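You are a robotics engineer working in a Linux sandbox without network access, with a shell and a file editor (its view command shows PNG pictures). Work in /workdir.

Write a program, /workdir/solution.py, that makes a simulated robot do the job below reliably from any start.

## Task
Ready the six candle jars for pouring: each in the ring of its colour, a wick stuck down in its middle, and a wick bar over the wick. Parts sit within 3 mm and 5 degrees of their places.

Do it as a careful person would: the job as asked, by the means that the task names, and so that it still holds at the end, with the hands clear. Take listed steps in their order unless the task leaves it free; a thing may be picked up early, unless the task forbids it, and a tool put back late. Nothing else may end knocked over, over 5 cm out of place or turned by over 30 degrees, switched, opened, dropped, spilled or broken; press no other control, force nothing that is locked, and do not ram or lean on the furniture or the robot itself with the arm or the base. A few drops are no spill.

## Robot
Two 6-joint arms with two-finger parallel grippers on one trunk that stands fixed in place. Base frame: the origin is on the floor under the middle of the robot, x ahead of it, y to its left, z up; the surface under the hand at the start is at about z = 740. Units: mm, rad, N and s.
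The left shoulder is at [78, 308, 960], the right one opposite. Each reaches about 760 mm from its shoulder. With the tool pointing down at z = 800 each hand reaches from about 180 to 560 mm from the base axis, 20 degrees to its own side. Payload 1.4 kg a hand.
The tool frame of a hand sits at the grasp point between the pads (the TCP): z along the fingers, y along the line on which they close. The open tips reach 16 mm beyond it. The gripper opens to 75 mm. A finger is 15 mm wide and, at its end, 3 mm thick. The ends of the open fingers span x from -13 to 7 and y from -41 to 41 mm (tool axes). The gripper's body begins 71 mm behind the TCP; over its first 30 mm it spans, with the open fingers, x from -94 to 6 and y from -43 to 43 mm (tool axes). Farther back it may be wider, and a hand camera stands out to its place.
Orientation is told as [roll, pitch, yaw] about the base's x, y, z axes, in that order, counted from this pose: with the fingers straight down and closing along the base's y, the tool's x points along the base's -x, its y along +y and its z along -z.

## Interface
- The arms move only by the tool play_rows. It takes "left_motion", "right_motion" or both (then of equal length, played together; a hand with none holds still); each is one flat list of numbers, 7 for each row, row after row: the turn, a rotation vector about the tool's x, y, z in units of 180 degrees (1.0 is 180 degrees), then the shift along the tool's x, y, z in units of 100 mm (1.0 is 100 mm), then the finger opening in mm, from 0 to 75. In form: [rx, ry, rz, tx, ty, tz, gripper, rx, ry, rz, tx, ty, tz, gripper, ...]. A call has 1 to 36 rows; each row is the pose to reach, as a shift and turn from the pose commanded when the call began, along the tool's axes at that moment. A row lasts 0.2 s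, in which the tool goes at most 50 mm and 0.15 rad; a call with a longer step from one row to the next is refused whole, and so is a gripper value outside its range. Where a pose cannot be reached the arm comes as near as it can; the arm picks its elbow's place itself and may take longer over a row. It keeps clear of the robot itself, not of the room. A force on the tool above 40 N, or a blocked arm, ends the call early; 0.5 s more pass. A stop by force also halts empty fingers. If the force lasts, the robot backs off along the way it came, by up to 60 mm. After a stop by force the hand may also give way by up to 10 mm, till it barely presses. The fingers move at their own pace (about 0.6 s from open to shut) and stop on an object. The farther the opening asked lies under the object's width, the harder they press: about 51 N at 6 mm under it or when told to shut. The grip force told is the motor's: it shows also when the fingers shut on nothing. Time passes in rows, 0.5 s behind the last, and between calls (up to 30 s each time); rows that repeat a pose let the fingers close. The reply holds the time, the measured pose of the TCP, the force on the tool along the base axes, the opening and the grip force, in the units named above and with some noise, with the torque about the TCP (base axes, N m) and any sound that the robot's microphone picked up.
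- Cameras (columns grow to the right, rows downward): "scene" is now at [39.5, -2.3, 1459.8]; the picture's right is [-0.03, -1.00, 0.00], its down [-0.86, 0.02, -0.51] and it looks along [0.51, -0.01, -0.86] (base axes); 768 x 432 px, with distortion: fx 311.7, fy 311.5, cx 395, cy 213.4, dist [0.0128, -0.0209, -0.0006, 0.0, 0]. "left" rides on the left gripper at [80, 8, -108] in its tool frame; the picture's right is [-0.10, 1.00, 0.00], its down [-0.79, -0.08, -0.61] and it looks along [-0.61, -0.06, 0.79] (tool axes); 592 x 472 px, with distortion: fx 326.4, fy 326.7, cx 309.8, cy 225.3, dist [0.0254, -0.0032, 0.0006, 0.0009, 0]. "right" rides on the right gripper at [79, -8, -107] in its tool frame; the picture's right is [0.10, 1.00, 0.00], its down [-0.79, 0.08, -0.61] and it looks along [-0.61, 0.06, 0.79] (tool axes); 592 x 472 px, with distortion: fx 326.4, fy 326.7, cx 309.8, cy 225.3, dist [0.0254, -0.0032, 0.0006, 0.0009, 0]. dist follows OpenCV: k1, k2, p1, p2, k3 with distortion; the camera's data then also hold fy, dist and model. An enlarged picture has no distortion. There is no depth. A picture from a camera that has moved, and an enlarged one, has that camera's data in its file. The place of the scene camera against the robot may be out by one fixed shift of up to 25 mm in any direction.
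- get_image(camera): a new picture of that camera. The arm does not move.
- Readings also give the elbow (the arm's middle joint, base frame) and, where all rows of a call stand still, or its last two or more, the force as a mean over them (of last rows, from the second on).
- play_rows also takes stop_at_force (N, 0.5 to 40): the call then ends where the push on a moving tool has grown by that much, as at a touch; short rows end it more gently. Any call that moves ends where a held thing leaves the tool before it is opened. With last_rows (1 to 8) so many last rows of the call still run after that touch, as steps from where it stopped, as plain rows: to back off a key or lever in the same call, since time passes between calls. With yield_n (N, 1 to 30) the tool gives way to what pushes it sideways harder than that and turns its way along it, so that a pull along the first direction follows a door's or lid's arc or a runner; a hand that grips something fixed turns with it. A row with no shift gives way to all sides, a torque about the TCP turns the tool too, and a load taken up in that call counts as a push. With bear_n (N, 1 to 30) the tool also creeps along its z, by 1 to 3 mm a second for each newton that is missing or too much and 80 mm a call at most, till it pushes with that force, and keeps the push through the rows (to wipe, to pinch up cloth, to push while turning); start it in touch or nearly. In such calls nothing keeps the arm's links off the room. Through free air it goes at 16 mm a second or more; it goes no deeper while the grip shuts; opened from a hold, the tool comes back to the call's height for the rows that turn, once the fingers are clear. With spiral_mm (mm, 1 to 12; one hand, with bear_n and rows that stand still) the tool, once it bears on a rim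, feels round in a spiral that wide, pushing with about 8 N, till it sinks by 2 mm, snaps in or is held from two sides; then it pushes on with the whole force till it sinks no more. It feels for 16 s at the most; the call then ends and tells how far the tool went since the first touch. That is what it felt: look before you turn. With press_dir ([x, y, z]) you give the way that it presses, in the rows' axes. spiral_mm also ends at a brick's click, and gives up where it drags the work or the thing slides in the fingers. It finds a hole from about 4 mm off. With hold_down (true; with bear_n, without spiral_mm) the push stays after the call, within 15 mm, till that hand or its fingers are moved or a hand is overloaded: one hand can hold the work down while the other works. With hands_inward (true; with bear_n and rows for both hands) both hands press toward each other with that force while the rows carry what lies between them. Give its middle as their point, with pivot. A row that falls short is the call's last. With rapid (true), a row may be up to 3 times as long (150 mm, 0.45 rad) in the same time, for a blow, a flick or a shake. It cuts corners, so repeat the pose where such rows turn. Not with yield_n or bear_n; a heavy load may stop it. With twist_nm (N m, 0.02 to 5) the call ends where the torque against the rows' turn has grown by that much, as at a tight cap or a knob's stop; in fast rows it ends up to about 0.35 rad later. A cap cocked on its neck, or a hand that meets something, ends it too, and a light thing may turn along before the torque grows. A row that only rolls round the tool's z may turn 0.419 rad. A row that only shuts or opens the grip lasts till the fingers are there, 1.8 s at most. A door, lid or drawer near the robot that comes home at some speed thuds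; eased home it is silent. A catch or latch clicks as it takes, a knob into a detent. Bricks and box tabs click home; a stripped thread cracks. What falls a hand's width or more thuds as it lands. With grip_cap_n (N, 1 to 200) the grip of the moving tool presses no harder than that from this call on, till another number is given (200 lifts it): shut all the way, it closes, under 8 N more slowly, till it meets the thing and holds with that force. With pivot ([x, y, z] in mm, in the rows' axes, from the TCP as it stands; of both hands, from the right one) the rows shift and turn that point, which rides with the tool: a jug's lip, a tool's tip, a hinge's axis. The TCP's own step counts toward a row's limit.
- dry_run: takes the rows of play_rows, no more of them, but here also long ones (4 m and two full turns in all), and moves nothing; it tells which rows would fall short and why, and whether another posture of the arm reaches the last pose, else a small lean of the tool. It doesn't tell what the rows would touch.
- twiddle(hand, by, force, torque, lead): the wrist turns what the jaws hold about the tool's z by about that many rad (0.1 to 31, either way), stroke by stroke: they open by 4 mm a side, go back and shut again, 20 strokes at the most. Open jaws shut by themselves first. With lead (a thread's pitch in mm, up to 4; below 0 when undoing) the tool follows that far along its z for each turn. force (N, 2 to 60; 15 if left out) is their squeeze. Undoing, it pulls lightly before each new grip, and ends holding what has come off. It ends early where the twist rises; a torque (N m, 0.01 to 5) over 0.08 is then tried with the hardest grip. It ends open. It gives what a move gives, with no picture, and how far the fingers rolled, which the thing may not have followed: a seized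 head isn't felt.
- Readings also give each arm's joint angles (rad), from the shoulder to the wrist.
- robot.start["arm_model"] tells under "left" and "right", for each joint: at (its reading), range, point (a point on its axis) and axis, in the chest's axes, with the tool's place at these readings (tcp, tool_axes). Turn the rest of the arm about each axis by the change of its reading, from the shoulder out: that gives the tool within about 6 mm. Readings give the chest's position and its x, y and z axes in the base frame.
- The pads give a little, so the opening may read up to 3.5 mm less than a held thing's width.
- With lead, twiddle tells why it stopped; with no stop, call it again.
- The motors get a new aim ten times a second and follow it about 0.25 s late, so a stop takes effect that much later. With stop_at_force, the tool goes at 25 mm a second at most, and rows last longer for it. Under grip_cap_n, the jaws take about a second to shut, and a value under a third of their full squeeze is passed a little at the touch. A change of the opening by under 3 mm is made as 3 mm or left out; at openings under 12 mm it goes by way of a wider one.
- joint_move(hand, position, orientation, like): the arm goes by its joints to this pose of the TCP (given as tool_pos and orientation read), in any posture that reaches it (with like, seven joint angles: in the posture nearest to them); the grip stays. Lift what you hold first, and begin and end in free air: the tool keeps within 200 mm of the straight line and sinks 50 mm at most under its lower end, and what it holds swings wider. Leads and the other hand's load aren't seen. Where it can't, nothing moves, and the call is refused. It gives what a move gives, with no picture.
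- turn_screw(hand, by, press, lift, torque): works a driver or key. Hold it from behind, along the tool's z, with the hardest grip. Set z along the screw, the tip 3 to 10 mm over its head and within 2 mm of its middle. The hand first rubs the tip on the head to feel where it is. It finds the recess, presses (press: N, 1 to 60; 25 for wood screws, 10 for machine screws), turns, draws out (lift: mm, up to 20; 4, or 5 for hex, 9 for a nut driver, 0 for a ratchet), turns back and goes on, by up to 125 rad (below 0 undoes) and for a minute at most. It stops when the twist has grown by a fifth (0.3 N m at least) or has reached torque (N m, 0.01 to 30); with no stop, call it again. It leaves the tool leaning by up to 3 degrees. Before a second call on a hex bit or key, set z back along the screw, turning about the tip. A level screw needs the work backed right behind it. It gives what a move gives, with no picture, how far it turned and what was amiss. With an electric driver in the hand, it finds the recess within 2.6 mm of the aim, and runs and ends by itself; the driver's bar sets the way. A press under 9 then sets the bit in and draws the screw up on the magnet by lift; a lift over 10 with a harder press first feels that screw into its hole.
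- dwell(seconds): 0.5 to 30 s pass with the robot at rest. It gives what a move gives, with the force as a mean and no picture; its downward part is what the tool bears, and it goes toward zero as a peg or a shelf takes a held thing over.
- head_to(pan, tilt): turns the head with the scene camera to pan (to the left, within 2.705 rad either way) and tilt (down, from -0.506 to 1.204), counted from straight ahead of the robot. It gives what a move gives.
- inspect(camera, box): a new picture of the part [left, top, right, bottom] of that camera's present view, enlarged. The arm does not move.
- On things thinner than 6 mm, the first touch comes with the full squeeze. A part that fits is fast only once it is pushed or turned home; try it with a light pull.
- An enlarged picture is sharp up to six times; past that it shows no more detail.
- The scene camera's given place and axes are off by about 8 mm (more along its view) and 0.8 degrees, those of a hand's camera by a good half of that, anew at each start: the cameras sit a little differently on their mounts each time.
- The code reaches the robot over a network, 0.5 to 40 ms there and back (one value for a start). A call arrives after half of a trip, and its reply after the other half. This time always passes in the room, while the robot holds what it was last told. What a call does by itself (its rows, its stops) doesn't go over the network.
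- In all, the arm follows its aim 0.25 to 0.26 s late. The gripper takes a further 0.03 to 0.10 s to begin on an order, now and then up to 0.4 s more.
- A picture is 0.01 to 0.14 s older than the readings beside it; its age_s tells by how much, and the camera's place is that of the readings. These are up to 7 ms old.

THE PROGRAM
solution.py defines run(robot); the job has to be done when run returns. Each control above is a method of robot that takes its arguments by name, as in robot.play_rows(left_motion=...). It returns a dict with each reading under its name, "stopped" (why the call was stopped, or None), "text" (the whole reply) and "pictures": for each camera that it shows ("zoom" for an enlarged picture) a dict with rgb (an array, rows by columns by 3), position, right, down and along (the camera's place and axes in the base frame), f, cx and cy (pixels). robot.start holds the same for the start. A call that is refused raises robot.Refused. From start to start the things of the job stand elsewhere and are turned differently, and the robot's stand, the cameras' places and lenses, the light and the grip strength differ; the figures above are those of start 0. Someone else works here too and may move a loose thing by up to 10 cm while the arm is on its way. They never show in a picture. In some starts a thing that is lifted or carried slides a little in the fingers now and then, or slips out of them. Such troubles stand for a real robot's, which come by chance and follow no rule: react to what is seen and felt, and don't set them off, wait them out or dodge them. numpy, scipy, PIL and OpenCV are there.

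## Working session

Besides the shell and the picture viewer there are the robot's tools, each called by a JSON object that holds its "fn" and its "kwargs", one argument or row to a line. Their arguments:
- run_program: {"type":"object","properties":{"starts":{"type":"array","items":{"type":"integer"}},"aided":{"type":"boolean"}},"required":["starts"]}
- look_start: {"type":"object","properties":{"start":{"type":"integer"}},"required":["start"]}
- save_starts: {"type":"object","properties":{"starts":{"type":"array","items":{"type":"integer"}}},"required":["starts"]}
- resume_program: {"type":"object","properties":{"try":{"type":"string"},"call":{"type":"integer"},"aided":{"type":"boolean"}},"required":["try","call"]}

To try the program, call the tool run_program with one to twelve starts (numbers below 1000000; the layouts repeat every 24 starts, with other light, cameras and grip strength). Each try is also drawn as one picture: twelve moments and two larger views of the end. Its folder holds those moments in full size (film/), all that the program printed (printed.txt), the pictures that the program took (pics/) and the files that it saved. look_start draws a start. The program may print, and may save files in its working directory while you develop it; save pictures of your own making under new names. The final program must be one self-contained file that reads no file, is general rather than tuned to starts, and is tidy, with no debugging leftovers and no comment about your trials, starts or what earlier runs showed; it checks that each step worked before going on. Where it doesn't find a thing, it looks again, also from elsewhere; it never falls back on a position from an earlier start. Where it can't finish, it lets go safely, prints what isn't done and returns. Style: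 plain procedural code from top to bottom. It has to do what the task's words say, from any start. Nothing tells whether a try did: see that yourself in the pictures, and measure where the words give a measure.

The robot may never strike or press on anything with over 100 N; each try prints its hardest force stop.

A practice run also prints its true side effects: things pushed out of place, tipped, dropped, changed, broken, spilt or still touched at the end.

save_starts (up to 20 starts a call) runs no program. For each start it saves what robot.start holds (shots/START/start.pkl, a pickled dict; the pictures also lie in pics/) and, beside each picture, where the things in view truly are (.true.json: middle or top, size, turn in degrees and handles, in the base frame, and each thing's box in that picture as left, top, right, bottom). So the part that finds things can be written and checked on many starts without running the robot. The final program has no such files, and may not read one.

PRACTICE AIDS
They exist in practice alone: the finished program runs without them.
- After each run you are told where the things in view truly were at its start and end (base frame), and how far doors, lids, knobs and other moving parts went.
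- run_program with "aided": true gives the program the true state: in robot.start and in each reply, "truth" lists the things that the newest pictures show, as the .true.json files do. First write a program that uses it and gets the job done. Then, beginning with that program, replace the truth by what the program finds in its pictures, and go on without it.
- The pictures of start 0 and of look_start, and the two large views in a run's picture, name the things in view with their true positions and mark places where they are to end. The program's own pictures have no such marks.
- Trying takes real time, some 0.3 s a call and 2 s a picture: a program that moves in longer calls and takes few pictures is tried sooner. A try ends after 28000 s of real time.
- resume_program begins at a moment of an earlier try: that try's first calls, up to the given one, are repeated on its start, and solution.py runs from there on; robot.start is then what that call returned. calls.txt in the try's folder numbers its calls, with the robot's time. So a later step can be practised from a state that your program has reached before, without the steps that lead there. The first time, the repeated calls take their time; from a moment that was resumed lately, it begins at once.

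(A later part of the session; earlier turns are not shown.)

```bash
cd /workdir; cat src/d_arm.py src/h_job.py
```

```text
# ---------------------------------------------------------------- the arms
# An arm's calibration holds, in this order: shift and turn of its base, five joint offsets,
# four joints' sag for each N m, shift and turn of its camera.

USUAL_CALIBRATION = np.r_[np.zeros(4), -0.8 * DEG, np.zeros(6), 0.4e-3, 1.0e-3, 6e-3, 23e-3, np.zeros(6)]
CALIBRATION_SCATTER = np.r_[25, 25, 8, 0.5 * DEG, 0.7 * DEG, [1.2 * DEG] * 3, [3 * DEG] * 3,
                            0.4e-3, 0.7e-3, 4e-3, 10e-3, 4, 4, 8, [0.35 * DEG] * 3]
YAW_PLAY = 0.15 * DEG
FRICTION = np.array([4, 14, 9, 6, 7, 6]) * 1e-3  # how far a sliding joint trails its command
JITTER = np.array([3, 4, 5, 3.5, 2.3, 2.5]) * 1e-3  # how far from its mark a joint comes to rest
USUAL_BIAS = np.array([0, 1, -4, 1, 0, 0]) * 1e-3  # command less reading at which a joint bears no friction
STIFFNESS = np.array([80, 80, 80, 10, 10, 10.0])  # N m / rad
MOST_LEAD = 0.25  # a tool that is commanded to pitch farther ahead of where it is counts as blocked
OPEN = 75.0
TCP, CAMERA = np.zeros(3), np.array([80.0, 0, -107])


class Trouble(Exception):
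    """A step did not work out; the scene has to be looked at anew."""


def make_arm(robot, hand):
    arm = SimpleNamespace(robot=robot, hand=hand, calibration=USUAL_CALIBRATION.copy(), sightings=[], slack=0.0,
                          aside=0.0, q=None, command=None, grip=OPEN, bias=None, hold=None, load=0.0)
    take_readings(arm, robot.start)
    return arm


def take_readings(arm, reply):
    """The joint angles are told coarsely; the finely told place of the tool sharpens them."""
    a, side = reply[arm.hand + "_joint angles"], SIDE[arm.hand]
    q = np.array([-side * a[0], a[1], a[3] - np.pi / 2, a[4] - np.pi / 2, side * (a[5] - np.pi / 2), side * a[6]])
    T, origins, axes = chain(arm.hand, q)
    q += np.linalg.pinv(np.cross(axes, T[:3, 3] - origins).T) @ (reply[arm.hand + "_tool_pos"] - T[:3, 3])
    if arm.q is not None:
        arm.slack = np.clip(arm.slack + q[0] - arm.q[0], -YAW_PLAY, YAW_PLAY)
    arm.q, arm.width, arm.force = q, reply[arm.hand + "_width"], np.array(reply[arm.hand + "_wrist_force"])


def joint_errors(hand, q, calibration, slack):
    return np.r_[-slack, calibration[6:11]] + np.r_[0, calibration[11:15], 0] * gravity_torque(hand, q)


def base_error(hand, calibration):
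    return nudged(pose(shoulder(hand)), calibration[:6]) @ pose(-shoulder(hand))


def true_pose(hand, q, calibration, slack):
    return base_error(hand, calibration) @ forward(hand, q + joint_errors(hand, q, calibration, slack))


def tool_pose(arm, q=None):
    """Where the tool truly is at these readings, or now."""
    return true_pose(arm.hand, arm.q if q is None else q, arm.calibration, arm.slack)


def joints_for(arm, T):
    """The readings at which the tool truly is at T."""
    q = inverse(arm.hand, inv(base_error(arm.hand, arm.calibration)) @ T)
    return q - joint_errors(arm.hand, q, arm.calibration, arm.slack) if q[2] > STRAIGHT else np.r_[q[:2], -np.pi, q[3:]]


def nearest_joints(arm, T):
    """The readings for T or, if that lies too far out, for the first pose in reach on the way to the shoulder."""
    q = joints_for(arm, T)
    while q[2] < Q_MIN[2] + 0.08:
        T = shifted(T, 2 * unit(shoulder(arm.hand) - T[:3, 3]))
        q = joints_for(arm, T)
    return q


def lead_for(arm, q, point, force):
    """How far the soft joints must be commanded ahead for a point of the tool to push upward with a force."""
    T, origins, axes = chain(arm.hand, q)
    return force * np.cross(axes, apply(T, point) - origins)[:, 2] / 1000 / STIFFNESS


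def synchronise(arm):
    """Rows count from the last command; this makes that command known by going to where the arm is."""
    arm.command, arm.bias = np.clip(arm.q, Q_MIN + [0, 0, 0.1, 0, 0, 0], Q_MAX), USUAL_BIAS.copy()
    T = forward(arm.hand, arm.command)
    angles = Rotation.from_matrix(T[:3, :3] @ DOWN).as_euler("xyz")
    try:
        take_readings(arm, arm.robot.joint_move(hand=arm.hand, position=T[:3, 3].tolist(), orientation=angles.tolist()))
    except arm.robot.Refused as refusal:
        print("The %s arm stays as it is: %s" % (arm.hand, refusal))


def play(arm, commands, rapid=False):
    """Plays joint commands, one for each row."""
    commands = np.clip(commands, Q_MIN - 0.02, Q_MAX + 0.02)
    for first in range(0, len(commands), 36):
        start, part, rows = inv(forward(arm.hand, arm.command)), commands[first:first + 36], []
        for q in part:
            T = start @ forward(arm.hand, q)
            rows += [*(rotvec(T[:3, :3]) / np.pi), *(T[:3, 3] / 100), arm.grip]
        try:
            reply = arm.robot.play_rows(rapid=rapid, **{arm.hand + "_motion": [float(v) for v in rows]})
        except arm.robot.Refused as refusal:
            raise Trouble("a move was refused: %s" % refusal)
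        arm.command = part[-1]
        take_readings(arm, reply)
        LOG.append(("play", arm.hand, reply["time_s"], arm.command.copy(), arm.q.copy(), arm.force, arm.width, reply["stopped"], {k:v for k,v in reply.items() if k in ("text","truth")}))  # DEV
        if reply["stopped"] or "out of reach" in reply["text"]:
            synchronise(arm)
            if reply["stopped"] or np.abs(commands[-1] - arm.q).max() > 0.08:
                raise Trouble(reply["stopped"] or "the %s arm fell short" % arm.hand)


def eased(hand, path, pace):
    """Rows along a joint path that start and end softly; pace is the share of the top speed.

    A nearly straight elbow is moved slowly, or else the arm is not where it is read to be for a while.
    """
    path = np.array(path)
    fine = np.vstack([np.linspace(a, b, 6, endpoint=False) for a, b in zip(path, path[1:])] + [path[-1:]])
    poses = [forward(hand, q) for q in fine]
    steps = np.array([step_to(a, b) for a, b in zip(poses, poses[1:])])
    cost = np.maximum(np.linalg.norm(steps[:, :3], axis=1) / 46, np.linalg.norm(steps[:, 3:], axis=1) / 0.138)
    cost = np.maximum(cost, pace * np.abs(np.diff(12 / np.maximum(elbow_bend(fine), 0.15))))
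    along = np.r_[0, np.cumsum(cost + 1e-9)]
    count = int(np.ceil(along[-1] / pace + min(2, 3 * along[-1])))
    speed = np.minimum(1, np.minimum(np.arange(count) + 1, count - np.arange(count)) / 3)
    marks = np.cumsum(speed) / speed.sum() * along[-1]
    return list(np.array([np.interp(marks, along, fine[:, j]) for j in range(6)]).T)


def follow(arm, legs, pace=1.0, free=True):
    """Moves along joint paths. Moving joints are led by their friction, the others are left at ease."""
    rows, command, last, way = [], arm.command, arm.q, np.zeros(6)
    for leg in legs:
        path = [command]
        for q in leg:
            moves = np.abs(q - last) > 1.5e-3
            way, last = np.where(moves, np.sign(q - last), way), np.where(moves, q, last)
            command = q + arm.bias + way * FRICTION + lead_for(arm, q, TCP, arm.load)
            path.append(command)
        rows += eased(arm.hand, path, pace)
    play(arm, rows)
    if free:
        arm.bias += np.abs(way) * np.clip(0.35 * (last - arm.q), -4e-3, 4e-3)


def straight(arm, A, B):
    """Joint path along the straight line between two tool poses."""
    step = step_to(A, B)
    count = int(max(np.linalg.norm(step[:3]) / 15, np.linalg.norm(step[3:]) / 0.15)) + 1
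    return [nearest_joints(arm, nudged(A, step * (k + 1) / count)) for k in range(count)]


def set_grip(arm, width):
    arm.grip = float(width)
    play(arm, [arm.command] * 2)


def point_rates(arm, point):
    """How a point that rides with the tool moves for each joint's turn, one column a joint."""
    T, origins, axes = chain(arm.hand, arm.q + joint_errors(arm.hand, arm.q, arm.calibration, arm.slack))
    return base_error(arm.hand, arm.calibration)[:3, :3] @ np.cross(axes, apply(T, point) - origins).T


def aim(arm, point, goal, tolerance, level=np.inf, tries=8):
    """Sets the wrist so that a point will meet its goal when the arm sinks by its shoulder alone.

    The line on which the fingers close is made level to within the given angle. The joints stick and
    slip, so as few as need be are moved, and each try ends a little off by chance; the first good one is kept.
    """
    joints, arc, bias = (3, 4) if level == np.inf else (3, 4, 5), point_rates(arm, point)[:, 1], arm.bias.copy()
    gauge = np.c_[np.eye(2), -arc[:2] / arc[2]] / tolerance
    for attempt in range(tries + 1):
        tool, moves = tool_pose(arm), point_rates(arm, point)
        error = np.r_[gauge @ (goal - apply(tool, point)), -tool[2, 1] / level]
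        if np.abs(error).max() < 1 + 0.06 * attempt or attempt == tries:
            arm.bias = bias
            return np.abs(error).max()
        rates = np.vstack([gauge @ moves, (point_rates(arm, point + [0, 1, 0]) - moves)[2] / level])
        options = []
        for used in (list(some) for count in (1, 2, 3) for some in combinations(joints, count)):
            change = np.linalg.solve(rates[:, used].T @ rates[:, used] + 200 * np.eye(len(used)), rates[:, used].T @ error)
            miss = np.sum((rates[:, used] @ change - error) ** 2) + np.sum((rates[:, used] * JITTER[used]) ** 2) / 2
            options.append((miss + 200 * change @ change, used, change))
        _, used, change = min(options, key=lambda option: option[0])
        q = arm.q.copy()
        q[used] += np.sign(change) * np.clip(np.abs(change), 3e-3, 0.08)
        follow(arm, [[q]], 0.4)


def sink(arm, point, z, free=False):
    """Lowers a point to a height by the shoulder alone, the steadiest way that the arm can move."""
    q = arm.q.copy()
    q[1] += (z - apply(tool_pose(arm), point)[2]) / point_rates(arm, point)[2, 1]
    if q[1] > arm.q[1] + 2e-3:
        follow(arm, [[q]], 0.2, free)


def glide(arm, point, goal, free=False):
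    """A short straight move of a point, by shoulder and wrist."""
    q, joints = arm.q.copy(), [1, 3, 4]
    q[joints] += np.linalg.solve(point_rates(arm, point)[:, joints], goal - apply(tool_pose(arm), point))
    follow(arm, [[q]], 0.2, free)


def bear_down(arm, point, force):
    """Pushes straight down through a point that rests on something, and gives the force that the joints allow."""
    lead = lead_for(arm, arm.q, point, -force)
    share = min(1.0, MOST_LEAD / abs(lead[1:4].sum()))
    pushing = arm.q + arm.bias + share * lead + np.tanh(share * lead / FRICTION) * FRICTION * [0, 1, 1, 1, 0, 0]
    play(arm, list(np.linspace(arm.command, pushing, 7)[1:]) + [pushing] * 3)
    return share * force


def relax(arm, rows):
    """Takes the commands back to where the joints are, so that none of them pushes."""
    play(arm, np.linspace(arm.command, arm.q + arm.bias, rows + 1)[1:], rapid=True)


def parked(arm):
    """The posture in which an arm is clear of the table and out of the scene camera's view."""
    return np.array([0.25 * SIDE[arm.hand], -0.38, 0.0, -0.15, 0, 0])


def camera_pose(arm, sighting, calibration):
    mount = sighting.mount @ nudged(pose(), calibration[15:])
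    return true_pose(arm.hand, sighting.q, calibration, sighting.slack) @ mount


def look(arm):
    """A view from the hand's camera, taken once the arm has settled, with the hand itself masked."""
    take_readings(arm, arm.robot.dwell(seconds=0.5 if elbow_bend(arm.q) > 30 * DEG else 3.0))
    reply = arm.robot.get_image(camera=arm.hand)
    picture = reply["pictures"][arm.hand]
    view = make_view(picture)
    view.sighting = SimpleNamespace(q=arm.q, slack=arm.slack, mount=inv(forward(arm.hand, arm.q)) @ view.given)
    view.camera, view.tool = camera_pose(arm, view.sighting, arm.calibration), tool_pose(arm)
    view.masked = cover(view, [apply(view.tool, piece) for piece in hand_pieces(arm.hand, arm.width)[:3]])
    log_view(view, ("look", arm.hand, pack(picture), vars(view.sighting).copy(), view.camera, view.tool, arm.width, reply.get('truth')))  # DEV
    return view


def calibrate(arm, board):
    """Fits the arm's calibration to all its sightings of the board, and gives each one's misfit."""
    def residuals(x):
        calibration = USUAL_CALIBRATION + x * CALIBRATION_SCATTER
        seen = [s.weight @ step_to(board, camera_pose(arm, s, calibration) @ s.board) for s in arm.sightings]
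        return np.concatenate(seen + [x])

    result = least_squares(residuals, (arm.calibration - USUAL_CALIBRATION) / CALIBRATION_SCATTER, max_nfev=6)
    arm.calibration = USUAL_CALIBRATION + result.x * CALIBRATION_SCATTER
    return np.sqrt(np.mean(result.fun[:6 * len(arm.sightings)].reshape(-1, 6) ** 2, axis=1))


def swivel(view, T, shift, turn):
    """The leeway of a thing in a view whose camera may be shifted and turned."""
    spread = leeway(shift, turn)
    spread[:3, 3:] = np.cross(spread[3:, 3:].T, T[:3, 3] - view.camera[:3, 3]).T
    return spread


def board_viewpoints(arm, board, count, seed):
    """Joint angles, as unlike each other as can be, from which the hand's camera sees the board."""
    rng, found = np.random.default_rng(seed), []
    for _ in range(1500):
        target = apply(board, rng.uniform(-1, 1, 3) * [25, 60, 0])
        yaw = heading(target - shoulder(arm.hand)) + rng.uniform(-85, 85) * DEG
        R = tool_axes(yaw, rng.uniform(0, 50) * DEG, rng.uniform(-12, 12) * DEG)
        T = pose(target - R @ (CAMERA + rng.uniform(220, 340) * unit(np.array([-0.3, 0, 1]))), R)
        q = joints_for(arm, T)
        if within_limits(q, 0.12) and elbow_bend(q) > 42 * DEG and 900 < T[2, 3] and T[0, 3] < 600:
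            found.append(q)
    found = np.array(found)
    scaled = (found - found.mean(0)) / found.std(0)
    chosen = [np.argmin((scaled ** 2).sum(1))]
    while len(chosen) < count:
        chosen.append(np.argmax(np.linalg.norm(scaled[:, None] - scaled[chosen], axis=2).min(1)))
    return sorted(found[chosen], key=lambda q: q[5])


def sight_board(arm, board):
    """Adds what the hand's camera sees of the board to the arm's calibration."""
    view = look(arm)
    seen = fit(view, "board", board, swivel(view, board, 8.0, (3 if len(arm.sightings) < 2 else 1.5) * DEG))
    if seen.count > 130 and seen.support > 0.75:
        scatter = np.linalg.inv(seen.information) + np.diag([0.3] * 3 + [0.05 * DEG] * 3) ** 2
        view.sighting.board = inv(view.camera) @ seen.pose
        view.sighting.weight = np.linalg.inv(np.linalg.cholesky(scatter))
        arm.sightings.append(view.sighting)
        calibrate(arm, board)


def calibrate_arm(arm, board):
    """Views the board from many sides, till enough of the sightings agree with each other."""
    for seed in (1, 2, 3):
        for q in board_viewpoints(arm, board, 10, seed):
            follow(arm, [[q]])
            sight_board(arm, board)
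        follow(arm, [[parked(arm)]])
        while arm.sightings and calibrate(arm, board).max() > 2.0:
            del arm.sightings[calibrate(arm, board).argmax()]
        note("calibrated", None, arm.hand, calibrate(arm, board))  # DEV
        if len(arm.sightings) >= 7:
            return
    raise Trouble("the %s hand's camera does not make out the board" % arm.hand)
# ---------------------------------------------------------------- the job

PATIENCE = 14  # rounds that may pass without one more part sitting well
MOST_SEARCHES = 3
MOST_PRESSES = 3


def set_up(scene):
    """Gets the arms out of the way, finds the board, and calibrates both arms against it."""
    for arm in scene.arms:
        synchronise(arm)
        follow(arm, [[parked(arm)]])
    find_board(scene)
    scene.poster = find_poster(scene)
    for arm in scene.arms:
        calibrate_arm(arm, scene.board)


def report(trouble):
    print("Setback: %s." % trouble)
    note("SETBACK", None, str(trouble))  # DEV


def back_off(scene, move, stance):
    """After a setback: sets down what the hand still holds, or else just clears away."""
    arm, thing = move.pick.arm, move.thing
    try:
        if arm.hold is not None and holds(arm, thing.kind):
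            rise(arm, max(5.0, BOARD_TOP + WICK_HEIGHT + 8 - held_pose(arm)[2, 3]))
            spot = cheapest(there.get(move.pick.hold) for there in ways_to_leave(scene, thing))
            set_down(scene, thing, spot or move.pick)
            return
    except Trouble as trouble:
        report(trouble)
    let_go(arm, arm.width + 14, np.clip(stance.tool[2, 3] + stance.lift - tool_pose(arm)[2, 3], 0, 65))


def make_move(scene, move):
    """Carries a move out, and tells whether it went without a setback."""
    note("MOVE", None, move.thing.kind, move.thing.pose, move.ring, move.pick.arm.hand, move.cost, move.pick.tool, move.place and move.place.tool)  # DEV
    thing, stance = move.thing, move.pick
    threaded = thing.kind == "bar" and thing.ring is not None and thing.ring == move.ring
    try:
        if move.place is None:
            scene.setbacks.append(stance.tool)
            turn_bar(scene, thing, stance)
            return True
        take(scene, thing, stance)
        if not threaded:
            rise(stance.arm, stance.lift)
            check_grip(stance.arm, thing.kind)
        stance = move.place
        if move.ring is None:
            set_down(scene, thing, stance)
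        else:
            place(scene, thing, stance, move.ring, threaded)
        return True
    except Trouble as trouble:
        report(trouble)
        scene.setbacks.append(stance.tool)
        scene.tries["setback", thing.kind] += 1
        back_off(scene, move, stance)
        return False


def look_at_seat(scene, thing):
    """Checks a seated part that is in doubt with a hand's camera, each time from another side."""
    top = stack(scene, thing.ring)[-1]
    stance = cheapest(all_stances(scene, top.kind, top.pose, "place", top).values())
    note("DOUBT", None, thing.kind, thing.ring)  # DEV
    if stance is None:
        thing.good = False
        return
    scene.setbacks.append(stance.tool)
    check_seat(scene, hover_over(scene, stance), thing)


def hand_views(scene, arm):
    """Views of the table from a hand."""
    for yaw, reach in ((35, 250), (35, 430), (0, 430), (0, 250), (-40, 250), (-40, 430)):
        R = rz(SIDE[arm.hand] * yaw * DEG)
        tool = pose(shoulder(arm.hand) + R @ [reach, 0, -50], R @ tool_axes(0, 5 * DEG))
        if stance_cost(arm, tool, 0, [arm.grip], obstacles(scene)) < np.inf:
            travel(scene, arm, joints_for(arm, tool))
            yield look(arm)


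def search_for(scene, kind):
    """Looks for missing parts from elsewhere: in other parts of the scene camera's view, then with the hands."""
    scene.tries["search", kind] += 1
    scene.misses += [thing.pose for thing in of_kind(scene, kind)
                     if thing.ring is None and not misses_at(scene, thing.pose) and not ways_to_take(scene, thing)]
    for x, y in product((300, 720), (520, 0, -520)):
        if is_short(scene, kind):
            view = zoom_on_table(scene, x, y, (220, 280))
            note("SEARCH", view, kind)  # DEV
            add_confirmed(scene, finds(scene, [(view, candidates(scene, view, kind))], kind, 0.12 * (kind == "jar")))
    for arm in scene.arms:
        for view in hand_views(scene, arm) if is_short(scene, kind) else ():
            note("SEARCH", view, kind)  # DEV
            near = [T for T in candidates(scene, view, kind) if np.linalg.norm((T - view.camera)[:3, 3]) < 480]
            add_loose(scene, finds(scene, [(view, near)], kind, -0.15 * (kind == "bar")))
            if not is_short(scene, kind):
                break
        park(scene, arm)


def choose_move(scene, kind):
    """The next move toward seating the parts of this kind; where there is none, missing parts are searched for."""
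    while open_rings(scene, kind):
        move = (preparing_move(scene) if kind == "jar" else None) or next_move(scene, kind)
        if move or scene.tries["search", kind] >= MOST_SEARCHES:
            return move
        search_for(scene, kind)
    return None


def wicks_to_press(scene):
    """The seated wicks that are off their middle or not stuck down. Threading a bar may undo the glue."""
    stacks = [stack(scene, ring) for ring in range(len(RINGS)) if scene.tries["press", ring] < MOST_PRESSES]
    return [parts[1] for parts in stacks if len(parts) > 1 and parts[0].good
            and (not parts[1].good or parts[-1].good and not parts[1].stuck)]


def one_round(scene):
    """Looks the table over and does the next thing; tells whether there was anything to do."""
    for arm in scene.arms:
        park(scene, arm)
    survey(scene)
    note("SURVEY", None, [sum(t.ring is None for t in of_kind(scene, k)) for k in KINDS], "%.0f s" % time.process_time())  # DEV
    LOG.append(("things", pickle.dumps([scene.things, scene.board, scene.cards, scene.poster, [a.calibration for a in scene.arms]])))  # DEV
    doubtful = [thing for ring in range(len(RINGS)) for thing in stack(scene, ring) if thing.good is None]
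    if doubtful:
        look_at_seat(scene, doubtful[0])
        return True
    move = None if wicks_to_press(scene) else next(filter(None, (choose_move(scene, kind) for kind in KINDS)), None)
    if move and not make_move(scene, move):
        return True
    wicks = wicks_to_press(scene)
    for wick in wicks:
        press_wick(scene, wick)
    return bool(move or wicks)


def run(robot):
    scene = SimpleNamespace(robot=robot, arms=[make_arm(robot, hand) for hand in SIDE], things=[], cards=[],
                            setbacks=[], misses=[], tries=Counter())
    SCENES.append(scene)  # DEV
    try:
        set_up(scene)
    except Trouble as trouble:
        print("Nothing is done: %s." % trouble)
        return
    progress = [0]
    while len(progress) - np.argmax(progress) <= PATIENCE:
        try:
            if not one_round(scene):
                break
        except Trouble as trouble:
            report(trouble)
        progress.append(sum(bool(thing.good) for thing in scene.things))
    for kind in KINDS:
        for ring in range(len(RINGS)):
            if not is_done(scene, kind, ring):
                print("Not done: the %s of ring %d." % (kind, ring + 1))
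            elif kind == "wick" and not seated(scene, kind, ring).stuck:
                print("Not done: the wick of ring %d may not be stuck down." % (ring + 1))
```

```bash
cd /workdir; cat devrun.py devtools.py t91.py t93.py summ.py
```

```text
plain_run = run
def final_truth(robot, scene):
    found = {}
    for ring in RINGS[[0, 2, 3, 5]]:
        pixels = project(scene.overview, apply(scene.board, block((40, 40), 0, 85) + ring))
        box = [int(v) for v in (*pixels.min(0), *pixels.max(0))]
        for t in robot.inspect(camera="scene", box=box).get("truth") or []:
            found[t["name"], tuple(t["centre"])] = t
    return list(found.values())
def run(robot):
    cv2.setNumThreads(1)
    try:
        plain_run(robot)
    except Exception:
        import traceback; print(traceback.format_exc()[-700:])
    try:
        LOG.append(("start truth", robot.start.get("truth")))
        if robot.start.get("truth"):
            LOG.append(("end truth", final_truth(robot, SCENES[0])))
            save_log(); bond_tests(SCENES[0])
    finally:
        save_log()
def parkall(scene):
    for arm in scene.arms: park(scene, arm)
def truth_near(truth, at, r=60):
    d = {}
    for t in sorted(truth or [], key=lambda t: -np.linalg.norm(np.array(t['centre']) - at)):
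        if np.linalg.norm(np.array(t['centre']) - at) < r: d[t['name'][-4:].strip()] = t
    return d
def peek(scene, near):
    pixels = project(scene.overview, block((45, 45), -20, 100) + near)
    box = [int(v) for v in (*pixels.min(0), *pixels.max(0))]
    d = truth_near(scene.robot.inspect(camera="scene", box=box).get("truth"), near + 45 * EZ, 55)
    return np.subtract(d['wick']['centre'], d['jar']['centre']) * [1, 1, 0] if 'jar' in d and 'wick' in d else None
def bond_stance(scene, ring):
    jar, bar = seated(scene, 'jar', ring), seated(scene, 'bar', ring)
    if not bar: return cheapest(all_stances(scene, 'jar', jar.pose, 'place', jar).values())
    found = []; columns = obstacles(scene, jar, bar); above = apply(bar.pose, part_skin('bar'))
    for arm, tilt, yaw in product(scene.arms, TILTS, range(-100, 101, 10)):
        part = pose(jar.pose[:3, 3], rz(yaw * DEG)); tool = part @ pose([0, 0, GRIP_HEIGHT['jar']], tool_axes(0, tilt))
        if within_limits(joints_for(arm, tool), 0.1):
            cost = stance_cost(arm, tool, 45.0, (68.0, THICKNESS['jar']), columns)
            if cost < np.inf:
                gap = min(clearance(columns_of('bar', bar.pose), apply(tool, hand_skin(arm.hand, w)[0])) for w in (68.0, THICKNESS['jar']))
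                if gap > 2.0: found.append(SimpleNamespace(arm=arm, hold=None, part=part, tool=tool, lift=45.0, opening=68.0, cost=cost + 40 / gap))
    return cheapest(found)
def tilt_test(scene, ring, put_back=True):
    parkall(scene); jar, wick, bar = (seated(scene, k, ring) for k in KINDS); at = jar.pose[:3, 3].copy(); before = peek(scene, at)
    stance = bond_stance(scene, ring)
    if stance is None: note('RESULT', None, ring, None, before); return None
    arm = stance.arm; was = wick.stuck
    take(scene, jar, stance)
    scene.things = [t for t in scene.things if t is not wick and t is not bar]
    slide(arm, shifted(tool_pose(arm), 30 * EZ), 0.25, False); rise(arm, 50)
    slide(arm, shifted(tool_pose(arm), 50 * EZ + (np.linalg.norm((shoulder(arm.hand) - at)[:2]) - 440) * unit((shoulder(arm.hand) - at) * [1, 1, 0])))
    T = tool_pose(arm); look(arm); d0 = truth_near([e for e in LOG if e[0] == 'look'][-1][7], held_pose(arm)[:3, 3] + 45 * EZ, 65)
    options = [nudged(T, np.r_[0, 0, 0, s * 46 * DEG, 0, 0]) for s in (1, -1)]
    T2 = min(options, key=lambda X: strain(joints_for(arm, X)) + 1e3 * (not within_limits(joints_for(arm, X), 0.05)))
    slide(arm, T2, 0.5); look(arm); d = truth_near([e for e in LOG if e[0] == 'look'][-1][7], apply(held_pose(arm), 45 * EZ), 65)
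    slide(arm, T, 0.5); look(arm); d1 = truth_near([e for e in LOG if e[0] == 'look'][-1][7], held_pose(arm)[:3, 3] + 45 * EZ, 65)
    rel = lambda d: np.r_[np.subtract(d['wick']['centre'], d['jar']['centre']), d['wick']['tilt'], d['jar']['tilt']] if 'wick' in d and 'jar' in d else np.full(5, np.nan)
    a, b, c = rel(d0), rel(d), rel(d1)
    stuck = bool(abs(b[3] - b[4]) < 2.5 and np.linalg.norm((a - c)[:2]) < 2.5)
    note('RESULT', None, ring, stuck, before, a, b, c, was)
    if put_back:
        scene.tries['jar', ring] = 4
        place(scene, jar, stance, ring, False); parkall(scene); after = peek(scene, at)
        scene.things.append(wick); wick.pose = pose(jar.pose[:3, 3] + JAR_FLOOR * EZ + after); wick.looks = 0; wick.good = False; wick.stuck = False
    else:
        arm.grip = 0.0; jar.ring = None; T = held_pose(arm)
        spots = [s for s in free_spots(scene, jar)]
        for spot in sorted(spots, key=lambda s: np.linalg.norm(s[:2, 3] - shoulder(arm.hand)[:2]) + 300 * (np.linalg.norm(s[:2, 3] - shoulder(arm.hand)[:2]) < 270)):
            turn = heading(spot[:3, 3] - shoulder(arm.hand)) - heading(at - shoulder(arm.hand)); part = pose(spot[:3, 3], rz(turn) @ stance.part[:3, :3])
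            tool = part @ inv(arm.hold)
            if stance_cost(arm, tool, 45.0, (68.0,), obstacles(scene, jar)) < np.inf: break
        down = SimpleNamespace(arm=arm, part=part, tool=tool, lift=75.0, opening=68.0)
        set_down(scene, jar, down)
        scene.things += [make_thing('wick', shifted(part, 6 * EZ)), make_thing('bar', pose(part[:3, 3] + 56 * EZ, rz(turn + np.pi / 2)))]
    return stuck

def bond_tests(scene):
    scene.setbacks, out, left = [], '', [r for r in (3, 5, 4, 0, 2, 1) if seated(scene, 'wick', r)]
    print('job time %d' % next(e[2] for e in reversed(LOG) if e[0] == 'play'))
    while left:
        ring = next((r for r in left if bond_stance(scene, r)), left[0]); left.remove(ring)
        try: out += ' %d%s' % (ring, {True: 'S', False: 'FAIL', None: '?'}[tilt_test(scene, ring, False)])
        except Exception as e:
            out += ' %d!' % ring; note('BOND TROUBLE', None, repr(e))
            try:
                for arm in scene.arms:
                    if arm.hold is not None: let_go(arm, 75, 45.0)
            except Exception: pass
    print('bonds', out)
def brief(x):
    if isinstance(x, np.ndarray) and x.shape == (4, 4): return '%s/%.1f/%.1f' % (x[:3, 3].round(1), heading(x[:3, 0]) / DEG, lean(x) / DEG)
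    if isinstance(x, (float, np.floating)): return '%.2f' % x
    return str(x)
VIEWS = []
def pack(picture):
    p = dict(picture); p['rgb'] = cv2.imencode('.jpg', np.asarray(p['rgb']), [cv2.IMWRITE_JPEG_QUALITY, 96, cv2.IMWRITE_JPEG_SAMPLING_FACTOR, cv2.IMWRITE_JPEG_SAMPLING_FACTOR_444])[1]
    return p
def log_view(view, entry):
    view.number = len(VIEWS); VIEWS.append(0); LOG.append(entry)
NOTES_FILE = 'notes.txt'
def note(what, view, *values):
    number = getattr(view, 'number', None)
    LOG.append(('note', what, number, values))
    now = next((e[2] for e in reversed(LOG) if e[0] == 'play'), 0)
    print('%6.1f' % now, what, '#%d' % number if number is not None else '', *map(brief, values), file=open(NOTES_FILE, 'a'))
def save_log():
    pickle.dump(LOG, open('log.pkl', 'wb'))
SCENES = []
def wick_truth(wick):
    truth = [e for e in LOG if e[0] == 'look'][-1][7] or []; at = wick.pose[:3, 3] + 40 * EZ
    d = {t['name'][-4:].strip(): t for t in sorted(truth, key=lambda t: -np.linalg.norm(t['centre'] - at)) if np.linalg.norm(t['centre'] - at) < 55}
    return np.subtract(d['wick']['centre'], d['jar']['centre'])[:2] if 'jar' in d and 'wick' in d else None
from dev import *
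np.set_printoptions(precision=1,suppress=True,linewidth=250,sign=' ',floatmode='fixed')
def table(run):
    rows=[]
    for f in sorted(glob.glob('runs/%s_start*/log.pkl'%run)):
        L=pickle.load(open(f,'rb')); last={}; t=0; n=Counter()
        for e in L:
            if e[0]=='play': t=e[2]
            if e[0]!='note': continue
            v=e[3]
            if e[1]=='at wick': aw=v
            if e[1]=='PRESSED': last[v[0]]=dict(v[1],miss=aw[0],t=t); n[v[0]]+=1
            if e[1]=='RESULT' and v[1] is not None: rows.append(dict(last[v[0]],start=int(f.split('start')[1].split('/')[0]),ring=v[0],ok=v[1],was=v[6],n=n[v[0]],a=v[3],b=v[4],c=v[5]))
    return rows
if __name__=='__main__':
    R=table(sys.argv[1]); pickle.dump(R,open('rows%s.pkl'%sys.argv[1],'wb'))
    for r in sorted(R,key=lambda r:r['ok']):
        print('S' if r['ok'] else 'F',r['start'],r['ring'],r['hand'][0],'' if r['was'] else '!','t%d'%(r['tilt']+.5),'%.0f/%.0f'%(r['felt'],r['f1']),'m',r['miss'],'r%.2f'%r['roll'],'d',r['drift'][:2],'b',r['back'][:2],'rel',r['rel'],'dq3',r['dq3'].round().astype(int),'h%.1f'%r['h'])
from dev import *
exec(open('bond.py').read())
np.set_printoptions(precision=0,suppress=True,linewidth=250,floatmode='fixed')
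rows=[]
for f in sorted(glob.glob('runs/%s_start*/log.pkl'%sys.argv[1])):
    L=pickle.load(open(f,'rb')); looks=[]; th=things_at(L,1e9); E=[e for e in L if e[0]=='end truth'][0][1]
    for e in L:
        if e[0]=='look': looks.append(e)
        if e[0]=='note' and e[1]=='RESULT' and e[3][1] is not None:
            s=''; ring=e[3][0]
            for k in (-4,-3,-2,-1):
                lk=looks[k]; d=truth_near(lk[7],lk[5][:3,3]-(45*EZ if k==-4 else 0),75)
                if len(d)>=3:
                    c=lambda n: np.array(d[n]['centre'])
                    s+=' | b-j%s w-j%s y%d t%d/%d/%d'%((c('bar')-c('jar'))[:2],(c('wick')-c('jar'))[:2],wrap(d['bar']['yaw']-90,180),d['jar']['tilt'],d['bar']['tilt'],d['wick']['tilt'])
                else: s+=' | '+','.join(d)
            rows.append((e[3][1],f[14:16],ring,s.replace('.','').replace('[ ','[').replace('  ',' ')))
for r in sorted(rows)[:45]: print('S' if r[0] else 'F',*r[1:])
import sys,pickle,glob,numpy as np
DEG=np.pi/180
def summary(run,lo=0,hi=1e9,bad=False):
    L=pickle.load(open(f'/workdir/runs/{run}/log.pkl','rb')); t=0; out=[]; cur=None; nv=0; last=None
    for e in L:
        if e[0]=='play': t=e[2]
        if e[0] in('look','scene'):
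            nv+=1
            if e[0]=='look' and cur is not None: cur[2].append(nv-1)
        if e[0]!='note': continue
        w,v=e[1],e[3]
        if w=='SURVEY': sv=''.join(map(str,v[0])); cur=None
        elif w=='MOVE':
            tl=lambda T: '%d'%round(180-np.arccos(np.clip(T[2,2],-1,1))/DEG) if T is not None else '-'
            cur=[t,'%s %s(%d,%d)>%s %s c%d t%s'%(sv,v[0],v[1][0,3],v[1][1,3],v[2] if v[2] is not None else '(%d,%d)'%tuple(v[6][:2,3]) if v[6] is not None else 'pinch',v[3][0],v[4],tl(v[6] if v[6] is not None else v[5])),[],'']; out.append(cur)
        elif w=='DOUBT': cur=[t,'%s doubt %s %s'%(sv,v[0],v[1]),[],'']; out.append(cur)
        elif w=='PRESSED':
            if cur is None or not cur[1].startswith('press %d'%v[0]): cur=[t,'press %d'%v[0]+(' t%d b%d'%(v[1]['tilt']+.5,v[1]['bend']) if len(v)==2 else ''),[],'']; out.append(cur)
            cur[3]+=' (%.0fN %.1f %.1f)'%(v[1]['felt'],*v[1]['drift'][:2]) if len(v)==2 else ''
        elif w=='RESULT': out.append([t,'BOND %d %s'%v[:2],[],''])
        elif w=='SEARCH':
            if not out or not out[-1][1].startswith('search'): out.append([t,'search '+v[0],[],''])
            out[-1][2].append(e[2])
        elif w=='CHECK' and cur: cur[3]+=' %s%.2f'%('' if v[0] in cur[1] else v[0],v[2])
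        elif w=='SETBACK' and out: out[-1][3]+=' !'+v[0][:48]
    print('==',run)
    for t,a,vs,r in out:
        if lo<=t<=hi: print('%4d'%t,a,'#%d-%d'%(vs[0],vs[-1]) if vs else '',r)
if __name__=='__main__': summary(sys.argv[1],*map(float,sys.argv[2:]))
```

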